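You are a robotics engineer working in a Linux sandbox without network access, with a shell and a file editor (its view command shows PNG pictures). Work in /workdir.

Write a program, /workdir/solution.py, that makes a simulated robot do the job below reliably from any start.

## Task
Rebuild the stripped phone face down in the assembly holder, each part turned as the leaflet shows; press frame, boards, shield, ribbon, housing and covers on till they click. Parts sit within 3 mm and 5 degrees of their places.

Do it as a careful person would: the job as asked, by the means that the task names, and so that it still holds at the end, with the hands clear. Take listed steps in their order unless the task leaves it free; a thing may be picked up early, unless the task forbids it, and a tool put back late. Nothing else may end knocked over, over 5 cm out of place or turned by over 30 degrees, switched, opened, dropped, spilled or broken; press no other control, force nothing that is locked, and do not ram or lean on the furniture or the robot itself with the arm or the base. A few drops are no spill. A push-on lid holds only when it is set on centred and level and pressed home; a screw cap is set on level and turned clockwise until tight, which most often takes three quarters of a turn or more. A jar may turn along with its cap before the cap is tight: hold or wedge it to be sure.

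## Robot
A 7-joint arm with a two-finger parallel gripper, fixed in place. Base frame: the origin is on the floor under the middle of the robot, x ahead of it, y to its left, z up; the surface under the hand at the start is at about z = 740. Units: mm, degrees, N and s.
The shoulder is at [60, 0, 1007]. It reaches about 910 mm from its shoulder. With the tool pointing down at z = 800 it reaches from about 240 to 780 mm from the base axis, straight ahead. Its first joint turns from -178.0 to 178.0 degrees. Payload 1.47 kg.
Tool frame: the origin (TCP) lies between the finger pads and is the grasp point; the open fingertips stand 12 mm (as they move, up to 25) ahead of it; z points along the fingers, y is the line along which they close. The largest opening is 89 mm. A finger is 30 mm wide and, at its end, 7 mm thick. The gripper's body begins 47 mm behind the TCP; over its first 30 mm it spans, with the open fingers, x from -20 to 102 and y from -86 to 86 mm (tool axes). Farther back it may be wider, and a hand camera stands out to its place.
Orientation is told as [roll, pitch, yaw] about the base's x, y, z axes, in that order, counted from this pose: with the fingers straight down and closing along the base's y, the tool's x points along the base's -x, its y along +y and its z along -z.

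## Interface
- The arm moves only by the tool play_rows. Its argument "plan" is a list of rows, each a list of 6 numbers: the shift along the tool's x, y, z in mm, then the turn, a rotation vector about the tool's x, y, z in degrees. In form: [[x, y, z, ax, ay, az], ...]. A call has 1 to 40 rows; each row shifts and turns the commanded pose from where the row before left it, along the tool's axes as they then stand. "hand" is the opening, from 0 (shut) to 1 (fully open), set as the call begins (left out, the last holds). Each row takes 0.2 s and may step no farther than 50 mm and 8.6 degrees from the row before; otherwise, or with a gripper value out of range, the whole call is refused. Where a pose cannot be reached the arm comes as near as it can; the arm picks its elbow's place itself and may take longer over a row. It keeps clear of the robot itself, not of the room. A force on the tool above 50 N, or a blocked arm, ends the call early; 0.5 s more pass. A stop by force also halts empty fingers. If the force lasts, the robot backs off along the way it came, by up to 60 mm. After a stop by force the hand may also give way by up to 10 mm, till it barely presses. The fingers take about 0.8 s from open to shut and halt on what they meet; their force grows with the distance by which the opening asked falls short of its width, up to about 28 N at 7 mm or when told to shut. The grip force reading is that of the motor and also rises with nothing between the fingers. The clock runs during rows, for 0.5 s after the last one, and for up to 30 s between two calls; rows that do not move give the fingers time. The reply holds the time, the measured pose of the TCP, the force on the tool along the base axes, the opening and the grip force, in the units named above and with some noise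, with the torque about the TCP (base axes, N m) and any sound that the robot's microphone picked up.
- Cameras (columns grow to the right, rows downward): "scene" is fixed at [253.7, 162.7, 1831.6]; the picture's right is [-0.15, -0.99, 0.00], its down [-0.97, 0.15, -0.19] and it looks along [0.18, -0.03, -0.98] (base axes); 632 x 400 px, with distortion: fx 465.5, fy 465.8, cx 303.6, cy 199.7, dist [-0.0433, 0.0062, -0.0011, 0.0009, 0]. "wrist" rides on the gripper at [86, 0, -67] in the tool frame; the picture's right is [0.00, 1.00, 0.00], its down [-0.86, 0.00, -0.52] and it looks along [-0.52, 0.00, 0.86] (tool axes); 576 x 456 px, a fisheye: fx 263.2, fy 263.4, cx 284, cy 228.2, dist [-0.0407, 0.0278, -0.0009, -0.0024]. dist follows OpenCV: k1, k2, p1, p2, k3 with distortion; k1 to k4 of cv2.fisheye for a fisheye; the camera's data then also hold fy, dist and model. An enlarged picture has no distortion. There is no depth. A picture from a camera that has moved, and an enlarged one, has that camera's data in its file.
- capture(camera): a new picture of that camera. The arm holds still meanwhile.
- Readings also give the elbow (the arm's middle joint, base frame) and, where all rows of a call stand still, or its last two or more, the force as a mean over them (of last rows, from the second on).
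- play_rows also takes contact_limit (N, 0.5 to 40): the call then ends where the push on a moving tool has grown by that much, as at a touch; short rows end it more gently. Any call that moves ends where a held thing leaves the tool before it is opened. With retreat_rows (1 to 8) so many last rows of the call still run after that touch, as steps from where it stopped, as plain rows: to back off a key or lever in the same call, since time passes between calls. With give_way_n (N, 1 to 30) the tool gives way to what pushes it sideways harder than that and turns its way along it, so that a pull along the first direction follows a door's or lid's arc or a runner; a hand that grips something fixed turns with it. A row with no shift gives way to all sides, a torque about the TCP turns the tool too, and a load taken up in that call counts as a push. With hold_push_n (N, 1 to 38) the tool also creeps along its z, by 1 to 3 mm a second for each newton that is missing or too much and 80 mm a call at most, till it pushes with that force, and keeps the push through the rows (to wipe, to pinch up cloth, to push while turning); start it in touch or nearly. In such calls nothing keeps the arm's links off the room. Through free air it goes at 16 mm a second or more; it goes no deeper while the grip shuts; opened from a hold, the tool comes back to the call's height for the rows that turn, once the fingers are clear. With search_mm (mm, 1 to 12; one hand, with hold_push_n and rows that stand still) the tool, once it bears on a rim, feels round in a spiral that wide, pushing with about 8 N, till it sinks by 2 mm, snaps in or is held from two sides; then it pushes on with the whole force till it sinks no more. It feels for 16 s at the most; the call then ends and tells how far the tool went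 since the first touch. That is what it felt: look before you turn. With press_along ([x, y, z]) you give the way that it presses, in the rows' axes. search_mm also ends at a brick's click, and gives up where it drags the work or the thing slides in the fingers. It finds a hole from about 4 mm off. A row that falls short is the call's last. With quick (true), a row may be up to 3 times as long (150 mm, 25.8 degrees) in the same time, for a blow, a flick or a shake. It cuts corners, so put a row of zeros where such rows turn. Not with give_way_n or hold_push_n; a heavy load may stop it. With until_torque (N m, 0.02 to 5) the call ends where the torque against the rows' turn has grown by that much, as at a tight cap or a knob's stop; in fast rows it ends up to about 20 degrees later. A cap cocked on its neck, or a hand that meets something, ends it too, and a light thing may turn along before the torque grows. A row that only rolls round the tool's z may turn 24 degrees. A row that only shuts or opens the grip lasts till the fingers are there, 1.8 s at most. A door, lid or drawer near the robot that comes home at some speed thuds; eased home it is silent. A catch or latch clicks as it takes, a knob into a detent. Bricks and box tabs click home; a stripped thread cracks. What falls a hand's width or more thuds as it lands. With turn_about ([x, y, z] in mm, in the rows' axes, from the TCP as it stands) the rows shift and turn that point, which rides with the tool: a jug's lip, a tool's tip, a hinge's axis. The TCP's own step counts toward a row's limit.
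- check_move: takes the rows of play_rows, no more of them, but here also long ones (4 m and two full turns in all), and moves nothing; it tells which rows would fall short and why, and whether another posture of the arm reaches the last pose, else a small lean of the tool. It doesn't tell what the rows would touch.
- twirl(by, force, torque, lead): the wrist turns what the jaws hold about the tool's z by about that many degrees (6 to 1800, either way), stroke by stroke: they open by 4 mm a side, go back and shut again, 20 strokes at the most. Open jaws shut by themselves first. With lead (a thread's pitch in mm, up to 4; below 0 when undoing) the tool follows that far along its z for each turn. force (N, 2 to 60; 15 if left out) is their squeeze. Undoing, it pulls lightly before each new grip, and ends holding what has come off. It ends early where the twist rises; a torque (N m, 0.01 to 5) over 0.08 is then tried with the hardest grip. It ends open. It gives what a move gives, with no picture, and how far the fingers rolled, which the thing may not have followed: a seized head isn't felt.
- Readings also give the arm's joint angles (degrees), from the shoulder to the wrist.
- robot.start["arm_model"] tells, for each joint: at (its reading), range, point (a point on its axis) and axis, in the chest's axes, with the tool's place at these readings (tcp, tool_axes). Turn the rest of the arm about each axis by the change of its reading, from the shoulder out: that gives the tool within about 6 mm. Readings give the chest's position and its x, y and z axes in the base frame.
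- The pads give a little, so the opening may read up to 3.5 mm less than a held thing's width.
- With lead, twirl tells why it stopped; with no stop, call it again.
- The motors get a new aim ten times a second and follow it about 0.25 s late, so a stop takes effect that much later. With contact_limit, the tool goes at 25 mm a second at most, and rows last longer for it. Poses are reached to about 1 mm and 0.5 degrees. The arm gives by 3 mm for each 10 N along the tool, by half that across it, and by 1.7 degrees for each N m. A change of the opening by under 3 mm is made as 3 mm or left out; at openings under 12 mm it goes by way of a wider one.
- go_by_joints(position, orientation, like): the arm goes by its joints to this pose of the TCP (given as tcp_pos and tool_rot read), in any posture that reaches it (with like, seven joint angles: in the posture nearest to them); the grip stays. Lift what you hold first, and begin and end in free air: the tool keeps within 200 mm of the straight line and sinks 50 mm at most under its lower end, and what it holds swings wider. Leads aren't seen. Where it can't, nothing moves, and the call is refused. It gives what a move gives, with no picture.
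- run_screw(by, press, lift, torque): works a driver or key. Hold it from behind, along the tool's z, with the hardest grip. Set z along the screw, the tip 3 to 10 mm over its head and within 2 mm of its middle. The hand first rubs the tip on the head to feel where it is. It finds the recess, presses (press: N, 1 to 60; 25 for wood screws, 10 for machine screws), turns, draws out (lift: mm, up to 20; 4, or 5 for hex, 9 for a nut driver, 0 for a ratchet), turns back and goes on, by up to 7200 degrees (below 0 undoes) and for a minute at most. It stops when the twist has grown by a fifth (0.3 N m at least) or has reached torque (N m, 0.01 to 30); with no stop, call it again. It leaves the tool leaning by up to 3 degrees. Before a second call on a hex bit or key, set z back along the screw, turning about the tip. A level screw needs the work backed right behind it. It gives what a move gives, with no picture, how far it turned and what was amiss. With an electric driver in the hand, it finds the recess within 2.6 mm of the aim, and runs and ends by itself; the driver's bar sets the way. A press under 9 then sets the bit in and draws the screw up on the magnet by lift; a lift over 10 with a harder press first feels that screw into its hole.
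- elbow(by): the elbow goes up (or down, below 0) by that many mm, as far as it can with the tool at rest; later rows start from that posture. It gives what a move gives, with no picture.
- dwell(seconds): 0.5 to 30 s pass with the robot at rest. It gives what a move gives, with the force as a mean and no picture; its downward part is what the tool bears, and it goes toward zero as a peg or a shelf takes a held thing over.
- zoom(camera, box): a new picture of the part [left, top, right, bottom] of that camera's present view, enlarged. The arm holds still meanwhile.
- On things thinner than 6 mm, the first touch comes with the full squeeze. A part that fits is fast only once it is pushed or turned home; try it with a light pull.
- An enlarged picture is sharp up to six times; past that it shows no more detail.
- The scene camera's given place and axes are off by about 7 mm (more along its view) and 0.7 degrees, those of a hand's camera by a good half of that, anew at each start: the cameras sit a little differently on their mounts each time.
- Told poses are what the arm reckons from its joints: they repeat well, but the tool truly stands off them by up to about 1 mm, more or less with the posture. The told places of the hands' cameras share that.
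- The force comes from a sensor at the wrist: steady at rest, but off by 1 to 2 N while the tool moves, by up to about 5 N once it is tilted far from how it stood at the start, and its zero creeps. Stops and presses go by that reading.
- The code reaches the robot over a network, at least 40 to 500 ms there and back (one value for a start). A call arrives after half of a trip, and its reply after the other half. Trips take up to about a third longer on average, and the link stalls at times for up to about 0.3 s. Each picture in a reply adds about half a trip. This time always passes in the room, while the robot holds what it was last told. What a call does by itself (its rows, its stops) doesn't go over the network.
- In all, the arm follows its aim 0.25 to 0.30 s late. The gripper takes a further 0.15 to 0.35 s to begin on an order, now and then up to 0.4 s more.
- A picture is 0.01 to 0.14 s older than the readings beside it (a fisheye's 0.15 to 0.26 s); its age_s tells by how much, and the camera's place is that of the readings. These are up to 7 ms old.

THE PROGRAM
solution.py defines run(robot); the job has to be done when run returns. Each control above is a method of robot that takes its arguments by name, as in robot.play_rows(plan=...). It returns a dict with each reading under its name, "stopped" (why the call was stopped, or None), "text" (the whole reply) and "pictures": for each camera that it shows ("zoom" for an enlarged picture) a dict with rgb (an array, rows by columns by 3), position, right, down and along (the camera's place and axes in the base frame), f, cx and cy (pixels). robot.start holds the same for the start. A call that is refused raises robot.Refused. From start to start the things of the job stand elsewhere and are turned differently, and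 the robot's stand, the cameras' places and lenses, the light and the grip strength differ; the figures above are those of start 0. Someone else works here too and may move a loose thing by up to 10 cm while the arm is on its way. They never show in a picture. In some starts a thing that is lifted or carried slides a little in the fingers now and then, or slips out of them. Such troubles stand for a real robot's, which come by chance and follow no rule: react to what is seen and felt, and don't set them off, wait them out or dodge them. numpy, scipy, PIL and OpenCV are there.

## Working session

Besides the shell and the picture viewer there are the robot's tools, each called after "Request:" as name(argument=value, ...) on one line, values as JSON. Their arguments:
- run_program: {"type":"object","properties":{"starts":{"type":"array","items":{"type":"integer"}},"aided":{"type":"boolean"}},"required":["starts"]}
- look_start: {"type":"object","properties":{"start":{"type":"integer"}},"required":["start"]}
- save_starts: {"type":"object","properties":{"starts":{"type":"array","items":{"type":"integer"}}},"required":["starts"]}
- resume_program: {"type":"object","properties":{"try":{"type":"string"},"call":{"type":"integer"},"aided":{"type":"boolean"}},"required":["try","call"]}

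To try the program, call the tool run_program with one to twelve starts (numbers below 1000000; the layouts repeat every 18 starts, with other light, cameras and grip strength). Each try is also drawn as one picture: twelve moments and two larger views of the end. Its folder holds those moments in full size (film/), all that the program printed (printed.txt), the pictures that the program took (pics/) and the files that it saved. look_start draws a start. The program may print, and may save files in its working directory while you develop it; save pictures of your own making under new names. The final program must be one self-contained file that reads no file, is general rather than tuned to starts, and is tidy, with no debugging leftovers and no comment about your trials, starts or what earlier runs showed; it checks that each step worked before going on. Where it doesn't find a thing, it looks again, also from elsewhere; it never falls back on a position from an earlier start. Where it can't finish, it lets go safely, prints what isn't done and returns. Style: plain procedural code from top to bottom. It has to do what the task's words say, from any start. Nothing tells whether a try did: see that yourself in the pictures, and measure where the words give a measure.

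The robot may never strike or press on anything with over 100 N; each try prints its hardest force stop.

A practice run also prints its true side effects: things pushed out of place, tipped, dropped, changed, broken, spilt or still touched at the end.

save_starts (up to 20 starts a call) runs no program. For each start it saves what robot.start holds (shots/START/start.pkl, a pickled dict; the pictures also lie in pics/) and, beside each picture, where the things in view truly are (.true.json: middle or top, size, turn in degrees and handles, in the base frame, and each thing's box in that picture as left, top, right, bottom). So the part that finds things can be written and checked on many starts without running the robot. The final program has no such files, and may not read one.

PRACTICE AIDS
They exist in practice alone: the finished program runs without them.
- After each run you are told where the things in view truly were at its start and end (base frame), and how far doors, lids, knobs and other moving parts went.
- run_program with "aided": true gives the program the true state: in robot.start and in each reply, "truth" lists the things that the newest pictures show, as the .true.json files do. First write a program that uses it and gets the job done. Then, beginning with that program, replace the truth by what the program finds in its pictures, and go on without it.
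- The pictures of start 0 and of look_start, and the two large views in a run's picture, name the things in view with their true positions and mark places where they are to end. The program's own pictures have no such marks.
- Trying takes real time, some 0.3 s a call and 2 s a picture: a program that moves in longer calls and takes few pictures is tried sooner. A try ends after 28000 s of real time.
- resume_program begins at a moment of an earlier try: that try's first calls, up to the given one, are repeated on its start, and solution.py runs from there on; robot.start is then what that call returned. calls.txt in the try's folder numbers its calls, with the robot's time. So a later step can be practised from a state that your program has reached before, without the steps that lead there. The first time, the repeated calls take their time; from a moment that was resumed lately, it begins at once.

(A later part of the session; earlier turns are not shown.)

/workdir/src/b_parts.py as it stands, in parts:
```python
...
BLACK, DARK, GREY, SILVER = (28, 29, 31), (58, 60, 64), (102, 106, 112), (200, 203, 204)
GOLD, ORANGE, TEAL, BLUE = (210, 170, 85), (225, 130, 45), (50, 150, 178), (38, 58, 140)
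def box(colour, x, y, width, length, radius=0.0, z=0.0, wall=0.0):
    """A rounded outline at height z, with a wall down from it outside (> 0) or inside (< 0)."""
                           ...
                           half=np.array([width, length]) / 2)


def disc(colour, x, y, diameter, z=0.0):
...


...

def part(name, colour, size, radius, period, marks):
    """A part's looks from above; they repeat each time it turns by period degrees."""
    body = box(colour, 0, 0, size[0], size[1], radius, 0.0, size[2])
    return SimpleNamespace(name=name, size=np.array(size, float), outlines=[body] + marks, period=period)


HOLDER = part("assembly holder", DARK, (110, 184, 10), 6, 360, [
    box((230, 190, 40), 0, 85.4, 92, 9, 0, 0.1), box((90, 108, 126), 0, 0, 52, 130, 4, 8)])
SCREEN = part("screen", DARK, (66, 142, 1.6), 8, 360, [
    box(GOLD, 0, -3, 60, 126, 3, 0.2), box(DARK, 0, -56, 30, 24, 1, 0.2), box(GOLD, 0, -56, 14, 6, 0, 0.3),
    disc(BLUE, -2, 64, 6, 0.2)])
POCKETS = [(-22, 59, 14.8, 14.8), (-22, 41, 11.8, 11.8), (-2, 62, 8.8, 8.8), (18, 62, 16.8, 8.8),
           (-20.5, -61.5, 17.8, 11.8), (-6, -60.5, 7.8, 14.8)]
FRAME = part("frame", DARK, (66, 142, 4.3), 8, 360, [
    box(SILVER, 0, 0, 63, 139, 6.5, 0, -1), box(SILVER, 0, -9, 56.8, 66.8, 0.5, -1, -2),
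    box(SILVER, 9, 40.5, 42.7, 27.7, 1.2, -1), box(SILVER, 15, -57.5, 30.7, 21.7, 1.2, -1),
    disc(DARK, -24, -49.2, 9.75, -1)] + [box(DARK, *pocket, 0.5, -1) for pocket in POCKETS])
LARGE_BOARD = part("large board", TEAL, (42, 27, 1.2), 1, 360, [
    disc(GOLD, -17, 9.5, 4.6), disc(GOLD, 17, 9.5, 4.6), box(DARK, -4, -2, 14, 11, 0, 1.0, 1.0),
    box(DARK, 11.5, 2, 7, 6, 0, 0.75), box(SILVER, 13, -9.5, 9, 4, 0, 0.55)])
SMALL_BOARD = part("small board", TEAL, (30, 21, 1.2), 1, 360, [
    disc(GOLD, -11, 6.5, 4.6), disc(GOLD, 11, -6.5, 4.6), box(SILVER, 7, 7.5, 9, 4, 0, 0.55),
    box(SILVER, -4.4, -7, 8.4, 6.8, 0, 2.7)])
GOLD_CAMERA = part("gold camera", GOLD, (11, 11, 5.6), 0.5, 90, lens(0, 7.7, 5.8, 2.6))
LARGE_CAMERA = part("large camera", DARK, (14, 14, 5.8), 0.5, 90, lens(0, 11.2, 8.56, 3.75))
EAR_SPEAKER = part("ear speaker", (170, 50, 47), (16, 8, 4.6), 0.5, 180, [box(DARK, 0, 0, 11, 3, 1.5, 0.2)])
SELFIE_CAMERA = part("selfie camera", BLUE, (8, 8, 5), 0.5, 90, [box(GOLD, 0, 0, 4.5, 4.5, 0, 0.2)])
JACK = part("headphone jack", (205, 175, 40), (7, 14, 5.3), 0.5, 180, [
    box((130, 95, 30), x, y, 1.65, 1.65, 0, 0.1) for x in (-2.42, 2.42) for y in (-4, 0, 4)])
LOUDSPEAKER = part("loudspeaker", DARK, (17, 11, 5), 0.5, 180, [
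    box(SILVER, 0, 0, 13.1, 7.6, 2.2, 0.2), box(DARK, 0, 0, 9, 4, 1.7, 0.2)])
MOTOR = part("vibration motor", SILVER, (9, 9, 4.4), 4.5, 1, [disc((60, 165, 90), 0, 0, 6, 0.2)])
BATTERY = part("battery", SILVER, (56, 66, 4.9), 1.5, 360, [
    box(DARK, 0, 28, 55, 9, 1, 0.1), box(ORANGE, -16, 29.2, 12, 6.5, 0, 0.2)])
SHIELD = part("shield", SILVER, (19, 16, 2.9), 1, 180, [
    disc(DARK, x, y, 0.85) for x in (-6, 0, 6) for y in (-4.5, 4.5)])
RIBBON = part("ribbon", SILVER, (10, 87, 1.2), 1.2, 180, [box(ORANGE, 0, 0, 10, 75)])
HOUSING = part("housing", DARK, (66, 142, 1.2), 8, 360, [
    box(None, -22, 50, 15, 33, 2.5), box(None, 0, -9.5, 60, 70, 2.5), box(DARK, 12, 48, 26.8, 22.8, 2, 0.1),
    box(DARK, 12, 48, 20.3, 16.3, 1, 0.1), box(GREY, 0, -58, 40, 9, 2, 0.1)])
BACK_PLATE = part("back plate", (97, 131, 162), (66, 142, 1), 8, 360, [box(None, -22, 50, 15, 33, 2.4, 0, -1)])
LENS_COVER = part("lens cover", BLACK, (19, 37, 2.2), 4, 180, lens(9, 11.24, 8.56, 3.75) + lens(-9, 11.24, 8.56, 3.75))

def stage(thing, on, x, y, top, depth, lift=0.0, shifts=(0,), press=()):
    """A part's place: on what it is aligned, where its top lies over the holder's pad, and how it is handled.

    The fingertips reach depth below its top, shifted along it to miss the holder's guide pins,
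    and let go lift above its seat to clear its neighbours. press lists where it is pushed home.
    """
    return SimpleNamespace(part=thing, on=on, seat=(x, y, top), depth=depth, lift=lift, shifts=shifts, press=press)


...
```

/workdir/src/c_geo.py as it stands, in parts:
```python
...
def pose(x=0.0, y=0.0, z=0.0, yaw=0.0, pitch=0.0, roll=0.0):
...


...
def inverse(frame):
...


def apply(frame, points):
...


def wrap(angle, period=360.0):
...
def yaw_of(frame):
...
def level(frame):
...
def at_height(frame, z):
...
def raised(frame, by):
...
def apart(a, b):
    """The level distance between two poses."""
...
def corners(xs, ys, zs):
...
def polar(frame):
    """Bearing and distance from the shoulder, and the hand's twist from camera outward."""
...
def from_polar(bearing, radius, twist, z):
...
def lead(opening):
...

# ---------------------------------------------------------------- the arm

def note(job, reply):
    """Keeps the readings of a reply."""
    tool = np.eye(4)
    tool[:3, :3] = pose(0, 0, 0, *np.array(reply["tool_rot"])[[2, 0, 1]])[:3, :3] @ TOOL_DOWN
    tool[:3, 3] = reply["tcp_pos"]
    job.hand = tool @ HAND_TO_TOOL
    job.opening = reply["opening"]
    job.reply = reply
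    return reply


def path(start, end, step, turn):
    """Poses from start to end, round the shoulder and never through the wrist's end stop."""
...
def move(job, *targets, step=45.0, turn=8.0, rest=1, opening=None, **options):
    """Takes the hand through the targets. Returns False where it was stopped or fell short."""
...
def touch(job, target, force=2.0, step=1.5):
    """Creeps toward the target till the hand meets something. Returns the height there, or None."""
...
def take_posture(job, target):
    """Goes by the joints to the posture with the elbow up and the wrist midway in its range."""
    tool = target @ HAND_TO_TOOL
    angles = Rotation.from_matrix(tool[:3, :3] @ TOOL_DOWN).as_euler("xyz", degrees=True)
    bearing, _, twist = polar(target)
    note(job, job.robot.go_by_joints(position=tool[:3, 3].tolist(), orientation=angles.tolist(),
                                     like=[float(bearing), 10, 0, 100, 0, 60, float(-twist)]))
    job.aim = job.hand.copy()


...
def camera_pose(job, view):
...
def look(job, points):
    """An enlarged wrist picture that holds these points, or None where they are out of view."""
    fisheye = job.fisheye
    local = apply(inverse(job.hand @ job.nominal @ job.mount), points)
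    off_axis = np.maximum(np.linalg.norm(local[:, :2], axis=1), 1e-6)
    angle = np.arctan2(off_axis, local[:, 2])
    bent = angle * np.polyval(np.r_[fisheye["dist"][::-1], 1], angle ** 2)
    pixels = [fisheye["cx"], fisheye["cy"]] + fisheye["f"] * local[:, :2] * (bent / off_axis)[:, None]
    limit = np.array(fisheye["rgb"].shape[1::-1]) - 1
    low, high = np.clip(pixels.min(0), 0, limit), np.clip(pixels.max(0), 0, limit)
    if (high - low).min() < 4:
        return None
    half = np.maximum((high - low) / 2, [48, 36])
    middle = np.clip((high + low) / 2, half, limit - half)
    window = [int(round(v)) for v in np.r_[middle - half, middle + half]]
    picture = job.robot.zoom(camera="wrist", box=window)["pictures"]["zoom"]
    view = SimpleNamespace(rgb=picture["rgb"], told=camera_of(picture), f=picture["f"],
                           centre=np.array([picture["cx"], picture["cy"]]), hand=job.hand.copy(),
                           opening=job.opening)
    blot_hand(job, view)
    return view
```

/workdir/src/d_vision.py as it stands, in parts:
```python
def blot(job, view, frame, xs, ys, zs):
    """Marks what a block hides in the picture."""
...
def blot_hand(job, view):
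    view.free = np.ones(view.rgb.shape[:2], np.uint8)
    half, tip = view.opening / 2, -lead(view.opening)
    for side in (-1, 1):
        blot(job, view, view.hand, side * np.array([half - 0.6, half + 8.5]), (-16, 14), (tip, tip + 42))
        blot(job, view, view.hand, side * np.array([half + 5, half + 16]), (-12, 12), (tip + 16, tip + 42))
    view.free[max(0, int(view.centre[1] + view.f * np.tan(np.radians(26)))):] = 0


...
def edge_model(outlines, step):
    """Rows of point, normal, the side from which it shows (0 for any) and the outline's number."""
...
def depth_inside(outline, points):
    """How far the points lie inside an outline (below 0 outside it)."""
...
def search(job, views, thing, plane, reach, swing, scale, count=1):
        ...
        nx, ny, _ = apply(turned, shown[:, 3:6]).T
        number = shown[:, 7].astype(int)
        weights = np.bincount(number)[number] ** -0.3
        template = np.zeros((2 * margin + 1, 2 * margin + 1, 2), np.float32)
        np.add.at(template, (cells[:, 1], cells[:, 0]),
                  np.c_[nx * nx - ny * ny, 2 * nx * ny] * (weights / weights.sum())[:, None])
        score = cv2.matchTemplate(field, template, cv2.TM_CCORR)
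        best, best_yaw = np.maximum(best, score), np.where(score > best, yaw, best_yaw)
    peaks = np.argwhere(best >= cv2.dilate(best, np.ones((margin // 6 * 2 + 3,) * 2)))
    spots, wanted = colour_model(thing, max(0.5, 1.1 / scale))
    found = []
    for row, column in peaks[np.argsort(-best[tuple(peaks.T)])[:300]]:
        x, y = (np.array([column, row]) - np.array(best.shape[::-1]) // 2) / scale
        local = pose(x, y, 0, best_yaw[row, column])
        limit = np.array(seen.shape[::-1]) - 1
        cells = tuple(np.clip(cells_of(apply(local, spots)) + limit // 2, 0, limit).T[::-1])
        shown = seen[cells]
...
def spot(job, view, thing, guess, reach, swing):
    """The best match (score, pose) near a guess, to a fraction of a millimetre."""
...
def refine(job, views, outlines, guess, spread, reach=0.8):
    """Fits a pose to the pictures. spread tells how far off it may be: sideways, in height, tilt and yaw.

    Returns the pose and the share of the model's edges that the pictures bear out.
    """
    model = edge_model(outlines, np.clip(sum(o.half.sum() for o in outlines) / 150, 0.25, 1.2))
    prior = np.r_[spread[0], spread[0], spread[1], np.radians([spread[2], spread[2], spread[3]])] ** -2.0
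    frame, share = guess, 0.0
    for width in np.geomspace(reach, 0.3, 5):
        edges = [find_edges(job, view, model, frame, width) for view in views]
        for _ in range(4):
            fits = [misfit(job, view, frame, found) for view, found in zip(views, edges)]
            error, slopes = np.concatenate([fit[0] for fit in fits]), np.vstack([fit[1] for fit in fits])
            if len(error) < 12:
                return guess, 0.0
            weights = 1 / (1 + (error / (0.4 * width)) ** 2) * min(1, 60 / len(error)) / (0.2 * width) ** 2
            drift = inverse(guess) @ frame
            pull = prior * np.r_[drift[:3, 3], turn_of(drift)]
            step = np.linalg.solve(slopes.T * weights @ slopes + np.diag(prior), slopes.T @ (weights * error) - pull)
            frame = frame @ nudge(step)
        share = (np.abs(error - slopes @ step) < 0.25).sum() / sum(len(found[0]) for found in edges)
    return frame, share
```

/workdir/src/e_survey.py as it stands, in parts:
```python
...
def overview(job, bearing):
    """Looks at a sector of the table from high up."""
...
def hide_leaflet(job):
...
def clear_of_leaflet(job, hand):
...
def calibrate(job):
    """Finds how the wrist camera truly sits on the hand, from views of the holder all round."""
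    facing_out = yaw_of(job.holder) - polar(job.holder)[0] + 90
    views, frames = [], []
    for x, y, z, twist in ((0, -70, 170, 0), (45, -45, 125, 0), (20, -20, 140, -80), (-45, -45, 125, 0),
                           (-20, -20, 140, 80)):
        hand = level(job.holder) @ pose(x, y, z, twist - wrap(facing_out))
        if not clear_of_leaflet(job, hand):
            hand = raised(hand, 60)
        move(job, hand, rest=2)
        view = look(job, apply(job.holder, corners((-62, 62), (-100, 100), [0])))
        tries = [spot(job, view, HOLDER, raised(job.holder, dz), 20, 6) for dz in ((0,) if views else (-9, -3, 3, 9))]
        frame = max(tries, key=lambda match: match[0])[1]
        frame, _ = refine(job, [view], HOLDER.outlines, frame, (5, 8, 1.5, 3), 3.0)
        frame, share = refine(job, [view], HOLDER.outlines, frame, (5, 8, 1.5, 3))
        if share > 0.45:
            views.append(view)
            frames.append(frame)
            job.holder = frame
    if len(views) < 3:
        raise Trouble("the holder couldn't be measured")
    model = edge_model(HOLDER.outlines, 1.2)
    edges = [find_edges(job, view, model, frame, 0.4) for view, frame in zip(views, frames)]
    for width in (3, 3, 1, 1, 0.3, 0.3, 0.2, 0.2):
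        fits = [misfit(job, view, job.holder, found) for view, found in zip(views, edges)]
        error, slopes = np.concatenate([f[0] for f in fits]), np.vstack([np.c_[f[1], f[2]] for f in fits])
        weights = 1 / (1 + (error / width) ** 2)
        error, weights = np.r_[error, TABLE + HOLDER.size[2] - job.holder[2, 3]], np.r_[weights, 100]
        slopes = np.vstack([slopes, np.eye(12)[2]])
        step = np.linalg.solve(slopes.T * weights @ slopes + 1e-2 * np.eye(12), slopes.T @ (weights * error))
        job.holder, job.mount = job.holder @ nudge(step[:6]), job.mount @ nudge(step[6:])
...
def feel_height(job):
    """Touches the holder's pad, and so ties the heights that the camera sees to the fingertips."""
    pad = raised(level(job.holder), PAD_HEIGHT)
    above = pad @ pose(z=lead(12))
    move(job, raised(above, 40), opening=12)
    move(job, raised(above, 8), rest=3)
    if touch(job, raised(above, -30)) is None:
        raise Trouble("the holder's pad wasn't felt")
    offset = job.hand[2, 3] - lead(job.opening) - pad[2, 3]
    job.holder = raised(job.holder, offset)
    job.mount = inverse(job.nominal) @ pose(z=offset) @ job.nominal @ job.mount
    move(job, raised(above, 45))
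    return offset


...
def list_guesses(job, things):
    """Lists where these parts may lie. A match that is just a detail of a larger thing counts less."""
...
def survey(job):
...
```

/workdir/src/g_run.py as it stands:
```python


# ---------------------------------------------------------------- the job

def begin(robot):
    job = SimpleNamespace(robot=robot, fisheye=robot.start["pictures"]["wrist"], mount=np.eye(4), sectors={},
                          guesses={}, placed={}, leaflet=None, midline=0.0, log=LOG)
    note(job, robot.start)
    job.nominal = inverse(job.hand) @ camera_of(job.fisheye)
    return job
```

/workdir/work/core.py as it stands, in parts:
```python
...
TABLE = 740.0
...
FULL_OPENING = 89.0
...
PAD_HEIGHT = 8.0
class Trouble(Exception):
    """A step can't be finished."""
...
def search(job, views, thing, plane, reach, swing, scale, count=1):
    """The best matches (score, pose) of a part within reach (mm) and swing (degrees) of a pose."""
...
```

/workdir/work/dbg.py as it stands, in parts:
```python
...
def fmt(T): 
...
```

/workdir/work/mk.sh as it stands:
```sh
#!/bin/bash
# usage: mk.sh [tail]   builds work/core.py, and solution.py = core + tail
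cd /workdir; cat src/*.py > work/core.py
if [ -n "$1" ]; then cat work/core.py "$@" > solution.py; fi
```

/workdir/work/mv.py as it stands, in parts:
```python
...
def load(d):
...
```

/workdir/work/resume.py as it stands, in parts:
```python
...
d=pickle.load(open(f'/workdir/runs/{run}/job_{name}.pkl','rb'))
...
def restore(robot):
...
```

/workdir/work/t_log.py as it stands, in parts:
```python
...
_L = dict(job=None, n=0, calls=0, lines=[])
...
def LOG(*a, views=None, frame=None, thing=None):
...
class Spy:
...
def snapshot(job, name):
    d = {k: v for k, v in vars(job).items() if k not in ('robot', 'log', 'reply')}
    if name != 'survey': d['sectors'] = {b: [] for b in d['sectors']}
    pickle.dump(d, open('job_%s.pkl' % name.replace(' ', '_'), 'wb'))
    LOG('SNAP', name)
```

```bash
cd /workdir && cp -r src work/src_v1 && python3 - <<'EOF'
import re
def sub(f,a,b,n=1):
    s=open(f).read(); assert a in s,(f,a); open(f,'w').write(s.replace(a,b,n))
# ---- parts
sub('src/b_parts.py','''def part(name, colour, size, radius, period, marks):
    """A part's looks from above; they repeat each time it turns by period degrees."""
    body = box(colour, 0, 0, size[0], size[1], radius, 0.0, size[2])
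    return SimpleNamespace(name=name, size=np.array(size, float), outlines=[body] + marks, period=period)
''','''def part(name, colour, size, radius, period, marks, studs=()):
    """A part's looks from above, which repeat each time it turns by period degrees, and its pins."""
    body = box(colour, 0, 0, size[0], size[1], radius, 0.0, size[2])
    return SimpleNamespace(name=name, size=np.array(size, float), outlines=[body] + marks, period=period,
                           studs=list(studs))
''')
sub('src/b_parts.py','''box((90, 108, 126), 0, 0, 52, 130, 4, 8)])''','''box((90, 108, 126), 0, 0, 52, 130, 4, PAD_HEIGHT)], [
    disc(GREY, x * side, y * end, 8, 22.5) for x, y in ((36.3, 27), (14, 74.3)) for side in (-1, 1) for end in (-1, 1)])''')
sub('src/b_parts.py','''[box(DARK, *pocket, 0.5, -1) for pocket in POCKETS])''','''[box(DARK, *pocket, 0.5, -1) for pocket in POCKETS], [
    disc(GOLD, x, y, 3, 1.3) for x, y in ((-8, 50), (26, 50), (4, -51), (26, -64))])''')
s=open('src/b_parts.py').read()
s=s[:s.index('def stage(')]+'''def stage(thing, on, x, y, top, depth=3.7, press=()):
    """A part's place: by what it is aligned, and where its top lies over the holder's pad.

    The fingertips reach depth below its top. press lists the spots at which it is pushed home.
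    """
    return SimpleNamespace(part=thing, on=on, seat=pose(x, y, top), depth=depth, press=press)


DECK = 5.2
STAGES = [
    stage(SCREEN, HOLDER, 0, 0, 1.6, 5.0),
    stage(FRAME, HOLDER, 0, 0, DECK + 1, 6.0, [(0, 0)]),
    stage(LARGE_BOARD, FRAME, 9, 40.5, DECK + 1.2, press=[(-2, 0)]),
    stage(SMALL_BOARD, FRAME, 15, -57.5, DECK + 1.2, press=[(-4.4, 3.5)]),
    stage(GOLD_CAMERA, FRAME, -22, 41, DECK + 3.8),
    stage(LARGE_CAMERA, FRAME, -22, 59, DECK + 3.8),
    stage(EAR_SPEAKER, FRAME, 18, 62, DECK + 2.9),
    stage(SELFIE_CAMERA, FRAME, -2, 62, DECK + 3.4),
    stage(MOTOR, FRAME, -24, -49.2, DECK + 2.9),
    stage(LOUDSPEAKER, FRAME, -20.5, -61.5, DECK + 3.2),
    stage(JACK, FRAME, -6, -60.5, DECK + 3.4),
    stage(BATTERY, FRAME, 0, -9, DECK + 2.9, 4.2),
    stage(SHIELD, FRAME, 5, 38.5, DECK + 4.1, 4.2, [(0, 0)]),
    stage(RIBBON, FRAME, 22, -9.5, DECK + 4.1, 4.0, [(1.5, 0), (1.5, 36), (1.5, -36)]),
    stage(HOUSING, HOLDER, 0, 0, DECK + 5.2, 4.5, [(0, 45), (0, -50)]),
    stage(BACK_PLATE, HOLDER, 0, 0, DECK + 6.2, 4.0, [(0, 0)]),
    stage(LENS_COVER, BACK_PLATE, -22, 50, DECK + 8.4, 4.0, [(0, 0)]),
]
'''
open('src/b_parts.py','w').write(s)
# geometry goes before the parts
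s=open('src/c_geo.py').read()
i=s.index('\n\n# ---------------------------------------------------------------- the arm')
open('src/a_math.py','w').write(s[:i]); open('src/c_geo.py','w').write(s[i:])
sub('src/c_geo.py','tool[:3, 3] = reply["tcp_pos"]','tool[:3, 3] = reply["tcp_pos"] + job.bias')
sub('src/c_geo.py','position=tool[:3, 3].tolist()','position=(tool[:3, 3] - job.bias).tolist()')
sub('src/c_geo.py','''                           centre=np.array([picture["cx"], picture["cy"]]), hand=job.hand.copy(),
                           opening=job.opening)
    blot_hand(job, view)
    return view
''','''                           centre=np.array([picture["cx"], picture["cy"]]), reading=job.hand.copy(),
                           opening=job.opening)
    view.hand = view.told @ inverse(job.nominal)
    blot_hand(job, view)
    return view


def match_readings(job, views):
    """Finds the camera's told place on the hand, and the offset of the hand's readings from it."""
    slopes = np.vstack([np.c_[view.reading[:3, :2], np.eye(3)] for view in views])
    gaps = np.concatenate([view.hand[:3, 3] - view.reading[:3, 3] for view in views])
    shift, bias = np.split(np.linalg.lstsq(slopes, gaps, rcond=None)[0], [2])
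    job.nominal[:2, 3] += shift
    job.bias += bias
    job.aim[:3, 3] += bias
    job.hand[:3, 3] += bias
''')
sub('src/c_geo.py','''    half, tip = view.opening / 2, -lead(view.opening)
    for side in (-1, 1):
        blot(job, view, view.hand, side * np.array([half - 0.6, half + 8.5]), (-16, 14), (tip, tip + 42))
        blot(job, view, view.hand, side * np.array([half + 5, half + 16]), (-12, 12), (tip + 16, tip + 42))
''','''    half, hand = view.opening / 2, view.hand @ pose(job.midline, 0, -lead(view.opening))
    for side in (-1, 1):
        blot(job, view, hand, side * np.array([half - 0.6, half + 8.5]), (-16, 14), (0, 42))
        blot(job, view, hand, side * np.array([half + 5, half + 16]), (-12, 12), (16, 42))
''')
sub('src/e_survey.py','''        move(job, hand, rest=2)
''','''        move(job, hand, rest=4)
''')
sub('src/e_survey.py','''    model = edge_model(HOLDER.outlines, 1.2)
    edges''','''    match_readings(job, views)
    job.log("bias", job.bias, job.nominal, [(v.told @ inverse(job.nominal))[:3, 3] - v.reading[:3, 3] - job.bias for v in views])
    model = edge_model(HOLDER.outlines, 1.2)
    edges''')
sub('src/e_survey.py','''    move(job, raised(above, 45))
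''','''    job.phone = raised(job.holder, PAD_HEIGHT)
    move(job, raised(above, 45))
''')
sub('src/e_survey.py','(5, 8, 1.5, 3), 3.0)','(5, 5, 8, 1.5, 1.5, 3), 3.0)')
sub('src/e_survey.py','(5, 8, 1.5, 3))','(5, 5, 8, 1.5, 1.5, 3))')
sub('src/d_vision.py','''spread tells how far off it may be: sideways, in height, tilt and yaw.''','''spread tells how far off the guess may be, along and about its axes.''')
sub('src/d_vision.py','''np.r_[spread[0], spread[0], spread[1], np.radians([spread[2], spread[2], spread[3]])] ** -2.0''','''np.r_[spread[:3], np.radians(spread[3:])] ** -2.0''')
sub('src/d_vision.py','''    peaks = np.argwhere(best >= cv2.dilate(best, np.ones((margin // 6 * 2 + 3,) * 2)))''','''    peaks = np.argwhere(best >= cv2.dilate(best, np.ones((3 if near else margin // 6 * 2 + 3,) * 2)))''')
sub('src/g_run.py','''guesses={}, placed={}, leaflet=None, midline=0.0, log=LOG)''','''guesses={}, homes={}, placed=[], leaflet=None, midline=0.0, bias=np.zeros(3), log=LOG)''')
EOF
ls src; cat > src/f_handle.py <<'EOF'


# ---------------------------------------------------------------- getting about

def reachable(job, hand):
    _, radius, twist = polar(hand)
    return 235 < radius < 716 and abs(twist) < 150 and clear_of_leaflet(job, hand)


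def travel(job, target, **options):
    """Goes to the target by way of a height that clears the holder's pins, and round the leaflet."""
    height = max(TABLE + 68, min(job.aim[2, 3], target[2, 3]))
    start, end = (at_height(frame, max(frame[2, 3], height)) for frame in (job.aim, target))
    stops = [start, end]
    middle = (np.array(polar(start)) + polar(end)) / 2
    for inward in (40, 80, 120, 160):
        if all(clear_of_leaflet(job, frame) for a, b in zip(stops, stops[1:]) for frame in path(a, b, 20, 8)[1:-1]):
            break
        stops = [start, from_polar(middle[0], max(middle[1] - inward, 260), middle[2], height), end]
    stops = stops[int(start[2, 3] == job.aim[2, 3]):] + [target] * int(end[2, 3] != target[2, 3])
    return move(job, *stops, **options)


def settle(job, target, point, tolerance):
    """Brings a point that rides with the hand onto its place, to a tolerance in x, y, z and yaw.

    The arm halts up to half a millimetre off and skips smaller steps, so it goes out and back
    along each axis that is off, and comes down afresh, till the readings agree.
    """
    tilt = inverse(level(target)) @ target
    for attempt in range(24):
        error = np.r_[apply(target, point) - apply(job.hand, point), wrap(yaw_of(target) - yaw_of(job.hand))]
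        off = np.abs(error) > np.array(tolerance) * (1 + attempt / 20)
        if not off.any():
            break
        x, y, z, yaw = np.r_[job.aim[:3, 3], yaw_of(job.aim)] + off * error * np.where(np.abs(error) > 0.8, 1, 0.25)
        swing = 2.2 + attempt * 0.37 % 0.9
        dx, dy, _, turn = off * swing * (-1) ** attempt
        stops = [pose(x + dx, y + dy, z + swing, yaw + turn / 2), pose(x, y, z + swing, yaw), pose(x, y, z, yaw)]
        if not move(job, *[stop @ tilt for stop in stops], rest=0):
            return False
    job.log("settle", attempt, error)
    return True


def set_opening(job, opening):
    return move(job, rest=5, opening=opening)


# ---------------------------------------------------------------- room for the fingers

def seat_of(job, stage):
    return job.phone @ stage.seat


def obstacles(job, stage):
    """The things, with their poses, that the fingers have to miss when they handle a part."""
    things = [(HOLDER, job.holder)] + [(other.part, seat_of(job, other)) for other in job.placed]
    return things + [(other.part, job.guesses[other.part.name][0]) for other in STAGES
                     if other is not stage and other not in job.placed and job.guesses[other.part.name]]


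def floor_under(things, tips, width, opening):
    """The height of the tallest thing under the fingertips, as they move between width and opening."""
    across = np.arange(width / 2 + 0.4, opening / 2 + 8, 0.7)
    spots = apply(tips, corners(np.r_[-across, across], np.linspace(-15.5, 15.5, 27), [0]))
    floor = TABLE
    for thing, frame in things:
        if apart(frame, tips) < (np.linalg.norm(thing.size[:2]) + opening) / 2 + 20:
            local, height = apply(inverse(level(frame)), spots), np.full(len(spots), -np.inf)
            for outline in thing.outlines + thing.studs:
                height[depth_inside(outline, local) > 0] = outline.z if outline.colour else -np.inf
            floor = max(floor, frame[2, 3] + height.max())
    return floor


def grips(job, stage, frame):
    """The ways to take a part that lies at this pose, the best first.

    Each has the fingertips' pose in the part's frame, the width between them, and how high over
    its seat the part has to be let go for them to clear its neighbours.
    """
    thing, seat, things = stage.part, seat_of(job, stage), obstacles(job, stage)
    options = []
    for turn in (0, 180, 90, 270):
        width, length = thing.size[:2][::1 if turn % 180 == 0 else -1]
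        limit = max(8, length / 2 - 18)
        for shift in np.arange(-limit, limit + 0.1) if width < 75 else ():
            tips = pose(yaw=turn) @ pose(0, shift, -stage.depth)
            if not all(reachable(job, place @ tips @ pose(z=lead(width))) for place in (frame, seat)):
                continue
            if floor_under(things, frame @ tips, width, width + 7) > (frame @ tips)[2, 3]:
                continue
            floor = floor_under(things, seat @ tips, width, max(width + 3.5, 12.2))
            lift = max(floor + 0.5 - (seat @ tips)[2, 3], 1.5 if stage.press else 0.4)
            cost = lift + 0.06 * abs(shift) + (0, 1, 2, 1)[turn // 90]
            options.append(SimpleNamespace(tips=tips, width=width, lift=lift, cost=cost))
    return sorted(options, key=lambda option: option.cost)


# ---------------------------------------------------------------- looking at a part

def look_at(job, thing, frame, margin):
    half = thing.size[:2] / 2 + margin
    return look(job, apply(frame, corners((-half[0], half[0]), (-half[1], half[1]), [0])))


def crossing(job, views, frames):
    """The point nearest to the lines of sight from the cameras through these poses."""
    normal, right = np.zeros((3, 3)), np.zeros(3)
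    for view, frame in zip(views, frames):
        ray = frame[:3, 3] - camera_pose(job, view)[:3, 3]
        across = np.eye(3) - np.outer(ray, ray) / (ray @ ray)
        normal, right = normal + across, right + across @ frame[:3, 3]
    return np.linalg.solve(normal, right)


def viewpoint(job, frame, height, twists):
    """A pose of the hand over a thing from which the camera sees it, at the first twist that will do."""
    bearing, radius, _ = polar(frame)
    for higher in (0, 40, 80):
        for twist in twists:
            hand = from_polar(bearing, np.clip(radius, 245, 705), twist, frame[2, 3] + height + higher)
            if reachable(job, hand):
                return hand
    return None


def upright(job, thing, frame):
    """Of the poses in which a part looks the same, the one that is turned most like the phone."""
    turn = yaw_of(frame) - yaw_of(job.phone)
    return frame @ pose(yaw=wrap(turn, thing.period) - turn)


def sight(job, stage, guess, reach, swing):
    """Measures a part near a guess, from two sides. Returns its pose, or None where it isn't there."""
    thing, guess = stage.part, upright(job, stage.part, guess)
    twist = np.clip(polar(guess)[2], -80, 80)
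    side = -1 if twist > 0 else 1
    views, frames = [], []
    for height, turns in ((65, (70, -70, 110)), (50, (0, -30, -60))):
        hand = viewpoint(job, at_height(guess, max(guess[2, 3], TABLE + 16)), height, twist + side * np.array(turns))
        if hand is None:
            return None
        travel(job, hand, opening=FULL_OPENING, rest=4)
        view = look_at(job, thing, guess, reach)
        if view is None:
            return None
        score, guess = spot(job, view, thing, level(guess), reach, swing)
        job.log("spot", thing.name, score, guess)
        if score < 0.1:
            return None
        views.append(view)
        frames.append(guess)
        reach, swing = min(reach, 14), min(swing, 10)
    guess[:3, 3] = crossing(job, views, frames)
    frames = [spot(job, view, thing, guess, 1.8, 3)[1] for view in views]
    guess = frames[1]
    guess[:3, 3] = crossing(job, views, frames)
    flat, flat_share = refine(job, views, thing.outlines, guess, (3, 3, 3, 0.2, 0.2, 5))
    frame, share = refine(job, views, thing.outlines, flat, (3, 3, 3, 8, 8, 5))
    job.log("sight", thing.name, flat_share, flat, share, frame, views=views, frame=frame, thing=thing)
    if flat_share > share - 0.05:
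        frame, share = flat, flat_share
    return upright(job, thing, frame) if share > 0.5 else None


def locate(job, stage):
    """Finds a part where it was last seen, or else looks over the table anew."""
    name = stage.part.name
    for attempt in range(3):
        for guess in job.guesses[name]:
            frame = sight(job, stage, guess, 22, 25)
            if frame is not None:
                job.guesses[name] = [frame]
                return frame
        if attempt < 2:
            bearings = sorted(job.sectors)
            job.sectors = {}
            for bearing in bearings:
                overview(job, bearing + (12, -20)[attempt])
            hide_leaflet(job)
            list_guesses(job, [stage.part])
    raise Trouble(f"the {name} wasn't found")


def see_held(job, stage, held):
    """Measures how a part sits in the hand. Returns its pose in the hand's frame, or None."""
    thing = stage.part
    view = look_at(job, thing, job.hand @ held, 6)
    guess = view.hand @ held
    found = guess.copy()
    found[:3, 3] = spot(job, view, thing, guess, 4, 2)[1][:3, 3]
    fits = [refine(job, [view], thing.outlines, start, (3, 3, 0.05, 1.5, 1.5, 0.3)) for start in (guess, found)]
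    frame, share = max(fits, key=lambda fit: fit[1])
    job.log("held", thing.name, fits[0][1], fits[1][1], inverse(view.hand) @ frame, view.hand[:3, 3] - job.hand[:3, 3], views=[view], frame=frame, thing=thing)
    return inverse(view.hand) @ frame if share > 0.5 else None


def see_phone(job, stage, held):
    """Measures anew where the phone lies, by the thing on which the held part is aligned."""
    stack = [(HOLDER, pose(z=-PAD_HEIGHT))] + [(other.part, other.seat) for other in job.placed]
    first = [thing for thing, _ in stack].index(stage.on)
    view = look_at(job, stage.part, seat_of(job, stage), 30 if stage.on is HOLDER else 22)
    hiding = [(thing, job.phone @ seat) for thing, seat in stack[first + 1:]] + [(stage.part, view.hand @ held)]
    for thing, place in hiding:
        half = thing.size[:2] / 2 + 0.9
        blot(job, view, place, (-half[0], half[0]), (-half[1], half[1]), (-thing.size[2], 0.3))
    frame, share = refine(job, [view], stage.on.outlines, job.phone @ stack[first][1], (1, 1, 0.02, 0.02, 0.02, 0.3))
    before = seat_of(job, stage)
    if share > 0.4:
        job.phone = frame @ inverse(stack[first][1])
    job.log("base", stage.on.name, share, inverse(before) @ seat_of(job, stage), views=[view], frame=frame, thing=stage.on)


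# ---------------------------------------------------------------- handling a part

def pick(job, stage, frame, grip):
    """Takes a part by its sides. Returns its pose in the hand's frame, or None."""
    hand = frame @ grip.tips @ pose(-job.midline, 0, lead(grip.width))
    travel(job, raised(hand, stage.depth + 8), opening=grip.width + 7)
    if touch(job, hand, 2.0, 3.0) is None and settle(job, hand, (0, 0, -lead(grip.width)), (9, 9, 0.25, 9)):
        set_opening(job, max(grip.width - 12, 0))
        job.log("gripped", job.opening, job.reply["finger_force"], job.reply["ft_force"], grip.tips, grip.lift)
        if grip.width - 4.5 < job.opening < grip.width + 2.5:
            held = pose(job.midline, 0, frame[2, 3] - job.hand[2, 3] - stage.depth) @ inverse(grip.tips)
            held = see_held(job, stage, held)
            if held is not None and move(job, raised(job.aim, 8), step=4, rest=0):
                return held
        set_opening(job, grip.width + 7)
    move(job, raised(job.aim, 15), step=6, rest=0)
    return None


def place(job, stage, held, grip):
    """Sets the held part onto its seat and lets go. Returns whether it got there."""
    between_pins = stage.on is HOLDER
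    over = level(seat_of(job, stage)) @ inverse(level(held))
    if not travel(job, over @ pose(0, 0 if between_pins else -14, 20), step=35, rest=4):
        return False
    held = see_held(job, stage, held)
    if held is None:
        return False
    job.midline = held[0, 3]
    see_phone(job, stage, held)
    seat = level(seat_of(job, stage))
    over = raised(seat @ inverse(level(held)), grip.lift)
    entry = 12 if between_pins else 4
    slack = 0.3 if between_pins else 0.15
    move(job, raised(over, entry + 8), raised(over, entry), rest=0)
    settle(job, raised(over, entry), held[:3, 3], (slack, slack, 0.3, 12 / stage.part.size[1]))
    touch(job, raised(job.aim, -entry), 2.0, 2.0)
    job.log("down", bool(job.reply["stopped"]), inverse(seat) @ job.hand @ held, job.reply["ft_force"])
    set_opening(job, max(grip.width + 3.5, 12.2))
    move(job, raised(job.aim, 18), step=6, rest=0)
    return True


def press(job, stage, frame):
    """Pushes a part home with the shut fingers. Returns whether it clicked."""
    clicked = False
    for x, y in stage.press:
        hand = level(frame) @ pose(x - job.midline, y, lead(0))
        travel(job, raised(hand, 20), opening=0, rest=3)
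        move(job, raised(hand, 6), rest=0)
        job.log("touch", touch(job, raised(hand, -6)) - hand[2, 3], (job.hand @ pose(z=-lead(0)))[2, 3] - seat_of(job, stage)[2, 3])
        for force in (16, 22, 28, 36):
            touch(job, raised(job.aim, -16), force, 1.0)
            job.log("press", force, job.hand[2, 3] - hand[2, 3], job.reply["ft_force"])
            if "snap" in job.reply.get("heard", ""):
                clicked = True
                break
        move(job, raised(hand, 20), step=10, rest=0)
    return clicked


def install(job, stage):
    name = stage.part.name
    for attempt in range(3):
        frame = locate(job, stage)
        seat = seat_of(job, stage)
        if apart(frame, seat) < 3:
            break
        options = grips(job, stage, level(frame))
        if not options:
            raise Trouble("no grip for " + name)
        held = pick(job, stage, level(frame), options[0])
        if held is not None and place(job, stage, held, options[0]):
            job.guesses[name] = [seat_of(job, stage)]
    else:
        raise Trouble("lost " + name)
    job.log("placed", name, inverse(seat) @ frame)
    if stage.press:
        press(job, stage, frame)
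        frame = sight(job, stage, seat, 6, 6)
        job.log("pressed", name, inverse(seat) @ frame)
    if stage.part is FRAME:
        job.phone = frame @ inverse(stage.seat)
    job.placed.append(stage)
EOF
cat > work/t_first.py <<'EOF'
def run(robot):
    job = _L['job'] = begin(Spy(robot))
    try:
        survey(job); snapshot(job, 'survey')
        for stage in STAGES:
            install(job, stage); snapshot(job, stage.part.name)
    except Exception:
        LOG(traceback.format_exc()[-600:])
EOF
python3 - <<'EOF'
s=open('/workdir/work/t_log.py').read()
s=s.replace("    if name != 'survey': d['sectors']","    d['placed'] = [s.part.name for s in d['placed']]\n    if name != 'survey': d['sectors']")
open('/workdir/work/t_log.py','w').write(s)
s=open('/workdir/work/resume.py').read()
s=s.replace("    note(job, robot.start)","    job.placed = [s for s in STAGES if s.part.name in job.placed]\n    note(job, robot.start)")
open('/workdir/work/resume.py','w').write(s)
EOF
cat > work/t_go.py <<'EOF'
def run(robot):
    job = restore(robot)
    try:
        for stage in STAGES:
            if stage not in job.placed:
                install(job, stage); snapshot(job, stage.part.name)
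    except Exception:
        LOG(traceback.format_exc()[-600:])
EOF
work/mk.sh work/t_log.py work/t_first.py && python3 -c "
import sys;sys.path.insert(0,'/workdir/work')
from dbg import *
import time
st=pickle.load(open('/workdir/runs/012_start0/job_survey.pkl','rb'))
job=SimpleNamespace(**st);job.placed=[];job.phone=raised(job.holder,8)
for s in STAGES:
    f=upright(job,s.part,at_height(job.guesses[s.part.name][0],753+s.part.size[2]));t=time.time()
    g=grips(job,s,f)
    print(s.part.name,len(g),[(round(yaw_of(o.tips)),o.tips[:2,3].round(1).tolist(),round(o.lift,1)) for o in g[:2]],round(time.time()-t,1))
    job.placed.append(s)
"
```

```text
a_head.py
a_math.py
b_parts.py
c_geo.py
d_vision.py
e_survey.py
f_handle.py
g_run.py
screen 107 [(0, [0.0, 0.0], 0.4), (0, [0.0, -1.0], 0.4)] 0.3
frame 107 [(0, [0.0, 0.0], 1.5), (0, [0.0, -1.0], 1.5)] 0.2
large board 51 [(0, [0.0, 6.0], np.float64(3.9)), (0, [0.0, 7.0], np.float64(3.9))] 0.3
small board 51 [(0, [0.0, 0.0], np.float64(4.2)), (0, [0.0, 1.0], np.float64(4.2))] 0.2
gold camera 51 [(0, [0.0, 6.0], np.float64(2.6)), (0, [0.0, 7.0], np.float64(2.6))] 0.2
large camera 43 [(0, [0.0, -5.0], np.float64(2.6)), (0, [0.0, -6.0], np.float64(2.6))] 0.1
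ear speaker 51 [(0, [0.0, 8.0], np.float64(2.1)), (0, [0.0, 5.0], np.float64(2.4))] 0.2
selfie camera 51 [(0, [0.0, -8.0], np.float64(4.6)), (0, [0.0, 0.0], np.float64(9.9))] 0.2
vibration motor 51 [(0, [0.0, 0.0], np.float64(2.4)), (0, [0.0, 1.0], np.float64(2.4))] 0.2
loudspeaker 51 [(0, [0.0, 6.0], np.float64(2.1)), (0, [0.0, 7.0], np.float64(2.1))] 0.2
headphone jack 51 [(0, [0.0, 6.0], np.float64(4.7)), (0, [0.0, 7.0], np.float64(4.7))] 0.2
battery 73 [(0, [0.0, 2.0], np.float64(2.8)), (0, [0.0, 3.0], np.float64(2.8))] 0.3
shield 51 [(0, [0.0, 1.0], np.float64(2.8)), (0, [0.0, 2.0], np.float64(2.8))] 0.3
ribbon 52 [(0, [0.0, 2.5], np.float64(3.3)), (0, [0.0, 3.5], np.float64(3.3))] 0.2
housing 107 [(0, [0.0, 0.0], 1.5), (0, [0.0, -1.0], 1.5)] 0.5
back plate 107 [(0, [0.0, 0.0], 1.5), (0, [0.0, -1.0], 1.5)] 0.6
lens cover 51 [(0, [0.0, 0.0], np.float64(2.2)), (0, [0.0, 1.0], np.float64(2.2))] 0.3Traceback (most recent call last):
  File "<stdin>", line 77, in <module>
  File "<stdin>", line 3, in sub
AssertionError: ('src/c_geo.py', '    half, tip = view.opening / 2, -lead(view.opening)\n    for side in (-1, 1):\n        blot(job, view, view.hand, side * np.array([half - 0.6, half + 8.5]), (-16, 14), (tip, tip + 42))\n        blot(job, view, view.hand, side * np.array([half + 5, half + 16]), (-12, 12), (tip + 16, tip + 42))\n')
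```

```bash
cd /workdir && cat > work/ed.py <<'EOF'
import glob
def sub(a,b,n=1):
    hits=[f for f in sorted(glob.glob('/workdir/src/*.py')) if a in open(f).read()]
    assert len(hits)==1,(hits,a)
    s=open(hits[0]).read()
    assert n!=1 or s.count(a)==1,(s.count(a),a)
    open(hits[0],'w').write(s.replace(a,b))
def func(name,new):
    """replace a whole top-level function"""
    import re
    hits=[f for f in sorted(glob.glob('/workdir/src/*.py')) if re.search(r'^def %s\('%name,open(f).read(),re.M)]
    assert len(hits)==1,(hits,name)
    s=open(hits[0]).read()
    i=re.search(r'^def %s\('%name,s,re.M).start()
    m=re.search(r'\n\n\n(?=\S)',s[i:])
    j=i+m.start() if m else len(s.rstrip('\n'))
    if new.strip(): s=s[:i]+new.strip('\n')+s[j:]
    else: s=s[:i-3]+s[j:]
    open(hits[0],'w').write(s)
EOF
cd work && python3 - <<'EOF'
from ed import *
sub('''    half, tip = view.opening / 2, -lead(view.opening)
    for side in (-1, 1):
        blot(job, view, view.hand, side * np.array([half - 0.6, half + 8.5]), (-16, 14), (tip, tip + 42))
        blot(job, view, view.hand, side * np.array([half + 5, half + 16]), (-12, 12), (tip + 16, tip + 42))
''','''    half, hand = view.opening / 2, view.hand @ pose(job.midline, 0, -lead(view.opening))
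    for side in (-1, 1):
        blot(job, view, hand, side * np.array([half - 0.6, half + 8.5]), (-16, 14), (0, 42))
        blot(job, view, hand, side * np.array([half + 5, half + 16]), (-12, 12), (16, 42))
''')
sub('''        move(job, hand, rest=2)
''','''        move(job, hand, rest=4)
''')
sub('''    model = edge_model(HOLDER.outlines, 1.2)
    edges''','''    match_readings(job, views)
    job.log("bias", job.bias, job.nominal, [(v.told @ inverse(job.nominal))[:3, 3] - v.reading[:3, 3] - job.bias for v in views])
    model = edge_model(HOLDER.outlines, 1.2)
    edges''')
sub('''    move(job, raised(above, 45))
''','''    job.phone = raised(job.holder, PAD_HEIGHT)
    move(job, raised(above, 45))
''')
sub('(5, 8, 1.5, 3), 3.0)','(5, 5, 8, 1.5, 1.5, 3), 3.0)')
sub('(5, 8, 1.5, 3))','(5, 5, 8, 1.5, 1.5, 3))')
sub('''spread tells how far off it may be: sideways, in height, tilt and yaw.''','''spread tells how far off the guess may be, along and about its axes.''')
sub('''np.r_[spread[0], spread[0], spread[1], np.radians([spread[2], spread[2], spread[3]])] ** -2.0''','''np.r_[spread[:3], np.radians(spread[3:])] ** -2.0''')
sub('''    peaks = np.argwhere(best >= cv2.dilate(best, np.ones((margin // 6 * 2 + 3,) * 2)))''','''    peaks = np.argwhere(best >= cv2.dilate(best, np.ones((3 if near else margin // 6 * 2 + 3,) * 2)))''')
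sub('''guesses={}, placed={}, leaflet=None, midline=0.0, log=LOG)''','''guesses={}, homes={}, placed=[], leaflet=None, midline=0.0, bias=np.zeros(3), log=LOG)''')
EOF
cd /workdir; grep -n "def match_readings" -A3 src/c_geo.py | head; work/mk.sh work/t_log.py work/t_first.py; python3 - <<'EOF'
import sys;sys.path.insert(0,'/workdir/work')
from dbg import *
# check see_held logic on the loudspeaker picture that failed
d=pickle.load(open('/workdir/runs/022_start0/v009.pkl','rb'));job=SimpleNamespace(mount=d['mount']);v=SimpleNamespace(**d['views'][0])
g=v.hand@pose(-1.3,-6.5,-21.7)
s,f=spot(job,v,LOUDSPEAKER,g,4,2);print(s,fmt(inverse(v.hand)@f))
for st in (g,f,level(d['frame'])):
    f2,sh=refine(job,[v],LOUDSPEAKER.outlines,st,(3,3,.05,1.5,1.5,.3));print(sh,fmt(inverse(v.hand)@f2))
EOF
python3 work/sv.py 022 s=420 7 9
```

```text
130:def match_readings(job, views):
131-    """Finds the camera's told place on the hand, and the offset of the hand's readings from it."""
132-    slopes = np.vstack([np.c_[view.reading[:3, :2], np.eye(3)] for view in views])
133-    gaps = np.concatenate([view.hand[:3, 3] - view.reading[:3, 3] for view in views])
0.5275646556434401 (-1.43 -9.50 -21.70 | -1.00 | -0.0 0.0)
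0.3014354066985646 (-1.72 -6.98 -21.70 | 0.14 | 7.7 -2.0)
0.8537735849056604 (-1.56 -9.42 -21.68 | -1.08 | -1.2 -0.8)
0.8117647058823529 (-1.58 -9.45 -21.72 | -0.41 | -1.2 -1.4)
```

View /workdir/work/t.png

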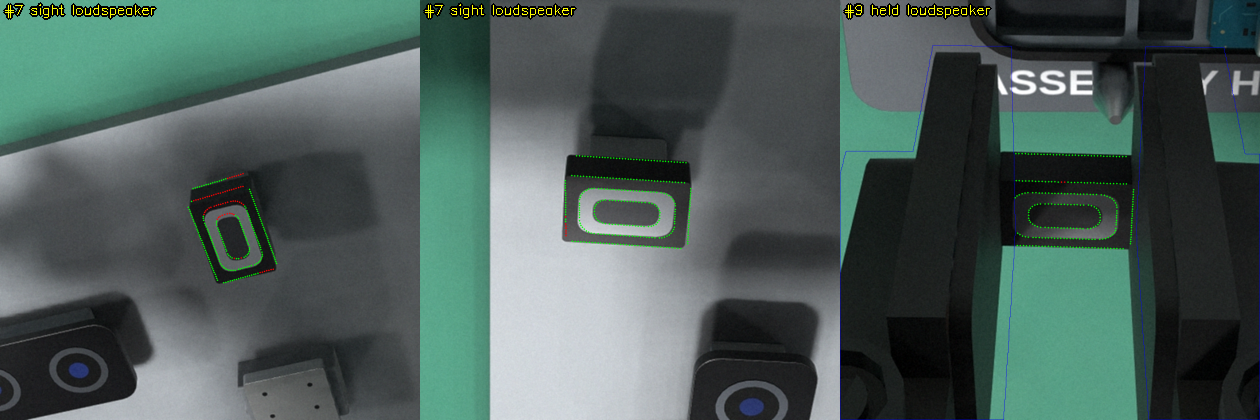

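Request:
run_program(starts=[0,2])

```text
start 0: the program ran to its end; ended at 785 s after 374 calls; force stops 0; side effects: none; picture: runs/024_start0/film.png
truly, at the start (base frame, mm): copper backed screen middle [428.0, 358.0, 754.0], turned -92.0 degrees; large camera module middle [623.0, 205.0, 756.0], turned -105.0 degrees; gold camera module middle [611.0, 162.0, 756.0], turned -105.0 degrees; blue selfie camera middle [378.0, 92.0, 743.0], turned 2.0 degrees; red ear speaker middle [571.0, 173.0, 755.0], turned -105.0 degrees; round vibration motor middle [542.0, 227.0, 755.0], turned -105.0 degrees; black loudspeaker middle [502.0, 238.0, 756.0], turned -105.0 degrees; yellow headphone jack middle [530.0, 184.0, 756.0], turned -105.0 degrees; white pouch battery middle [360.0, -98.0, 755.0], turned -71.0 degrees; pocketed middle frame middle [431.0, 458.0, 756.0], turned -92.0 degrees; large teal circuit board middle [487.0, -35.0, 754.0], turned -71.0 degrees; small teal port board middle [440.0, -51.0, 755.0], turned -71.0 degrees; silver shield can middle [490.0, 195.0, 754.0], turned -105.0 degrees; orange ribbon link middle [481.0, -84.0, 753.0], turned -71.0 degrees; black inner housing middle [516.0, -210.0, 752.0], turned -89.0 degrees; steel blue back plate middle [517.0, -310.0, 754.0], turned -89.0 degrees
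truly, at the end (base frame, mm): copper backed screen middle [497.0, 76.0, 759.0], turned -90.0 degrees; large camera module middle [556.0, 97.0, 764.0], turned -90.0 degrees; gold camera module middle [538.0, 97.0, 764.0], turned -90.0 degrees; blue selfie camera middle [560.0, 78.0, 764.0], turned 0.0 degrees; red ear speaker middle [560.0, 58.0, 764.0], turned -90.0 degrees; round vibration motor middle [448.0, 100.0, 764.0], turned -101.0 degrees; black loudspeaker middle [436.0, 96.0, 764.0], turned -90.0 degrees; yellow headphone jack middle [473.0, 78.0, 764.0], turned -127.0 degrees; white pouch battery middle [360.0, -98.0, 755.0], turned -71.0 degrees; pocketed middle frame middle [497.0, 76.0, 763.0], turned -90.0 degrees; large teal circuit board middle [538.0, 67.0, 765.0], turned -90.0 degrees; small teal port board middle [440.0, 61.0, 765.0], turned -90.0 degrees; silver shield can middle [490.0, 195.0, 754.0], turned -105.0 degrees; orange ribbon link middle [481.0, -84.0, 753.0], turned -71.0 degrees; black inner housing middle [516.0, -210.0, 752.0], turned -89.0 degrees; steel blue back plate middle [517.0, -310.0, 754.0], turned -89.0 degrees

start 2: the program ran to its end; ended at 1225 s after 605 calls; force stops 0; side effects: none; picture: runs/024_start2/film.png
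truly, at the start (base frame, mm): copper backed screen middle [439.0, 365.0, 754.0], turned -109.0 degrees; large camera module middle [462.0, 228.0, 756.0], turned -94.0 degrees; gold camera module middle [460.0, 184.0, 756.0], turned -94.0 degrees; red ear speaker middle [418.0, 187.0, 755.0], turned -94.0 degrees; round vibration motor middle [379.0, 234.0, 755.0], turned -94.0 degrees; black loudspeaker middle [337.0, 237.0, 756.0], turned -94.0 degrees; yellow headphone jack middle [376.0, 190.0, 756.0], turned -94.0 degrees; white pouch battery middle [362.0, -93.0, 755.0], turned -86.0 degrees; pocketed middle frame middle [470.0, 460.0, 756.0], turned -109.0 degrees; large teal circuit board middle [502.0, -66.0, 754.0], turned -86.0 degrees; small teal port board middle [452.0, -69.0, 755.0], turned -86.0 degrees; silver shield can middle [334.0, 193.0, 754.0], turned -94.0 degrees; orange ribbon link middle [482.0, -112.0, 753.0], turned -86.0 degrees; black inner housing middle [392.0, -209.0, 752.0], turned -82.0 degrees; steel blue back plate middle [406.0, -308.0, 754.0], turned -82.0 degrees; twin lens cover middle [289.0, 218.0, 755.0], turned -94.0 degrees
truly, at the end (base frame, mm): copper backed screen middle [447.0, 76.0, 759.0], turned -90.0 degrees; pocketed middle frame middle [447.0, 76.0, 763.0], turned -90.0 degrees; black inner housing middle [447.0, 76.0, 767.0], turned -90.0 degrees; steel blue back plate middle [447.0, 76.0, 770.0], turned -90.0 degrees; twin lens cover middle [497.0, 97.0, 771.0], turned -90.0 degrees; small parts rest middle [377.0, 212.0, 746.0], turned -94.0 degrees; circuit rest middle [423.0, -89.0, 747.0], turned -86.0 degrees; phone rebuild leaflet middle [728.0, 179.0, 873.0], turned -101.0 degrees; wide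 parts rest middle [455.0, 413.0, 746.0], turned -109.0 degrees; wide parts rest middle [399.0, -259.0, 746.0], turned -82.0 degrees
```

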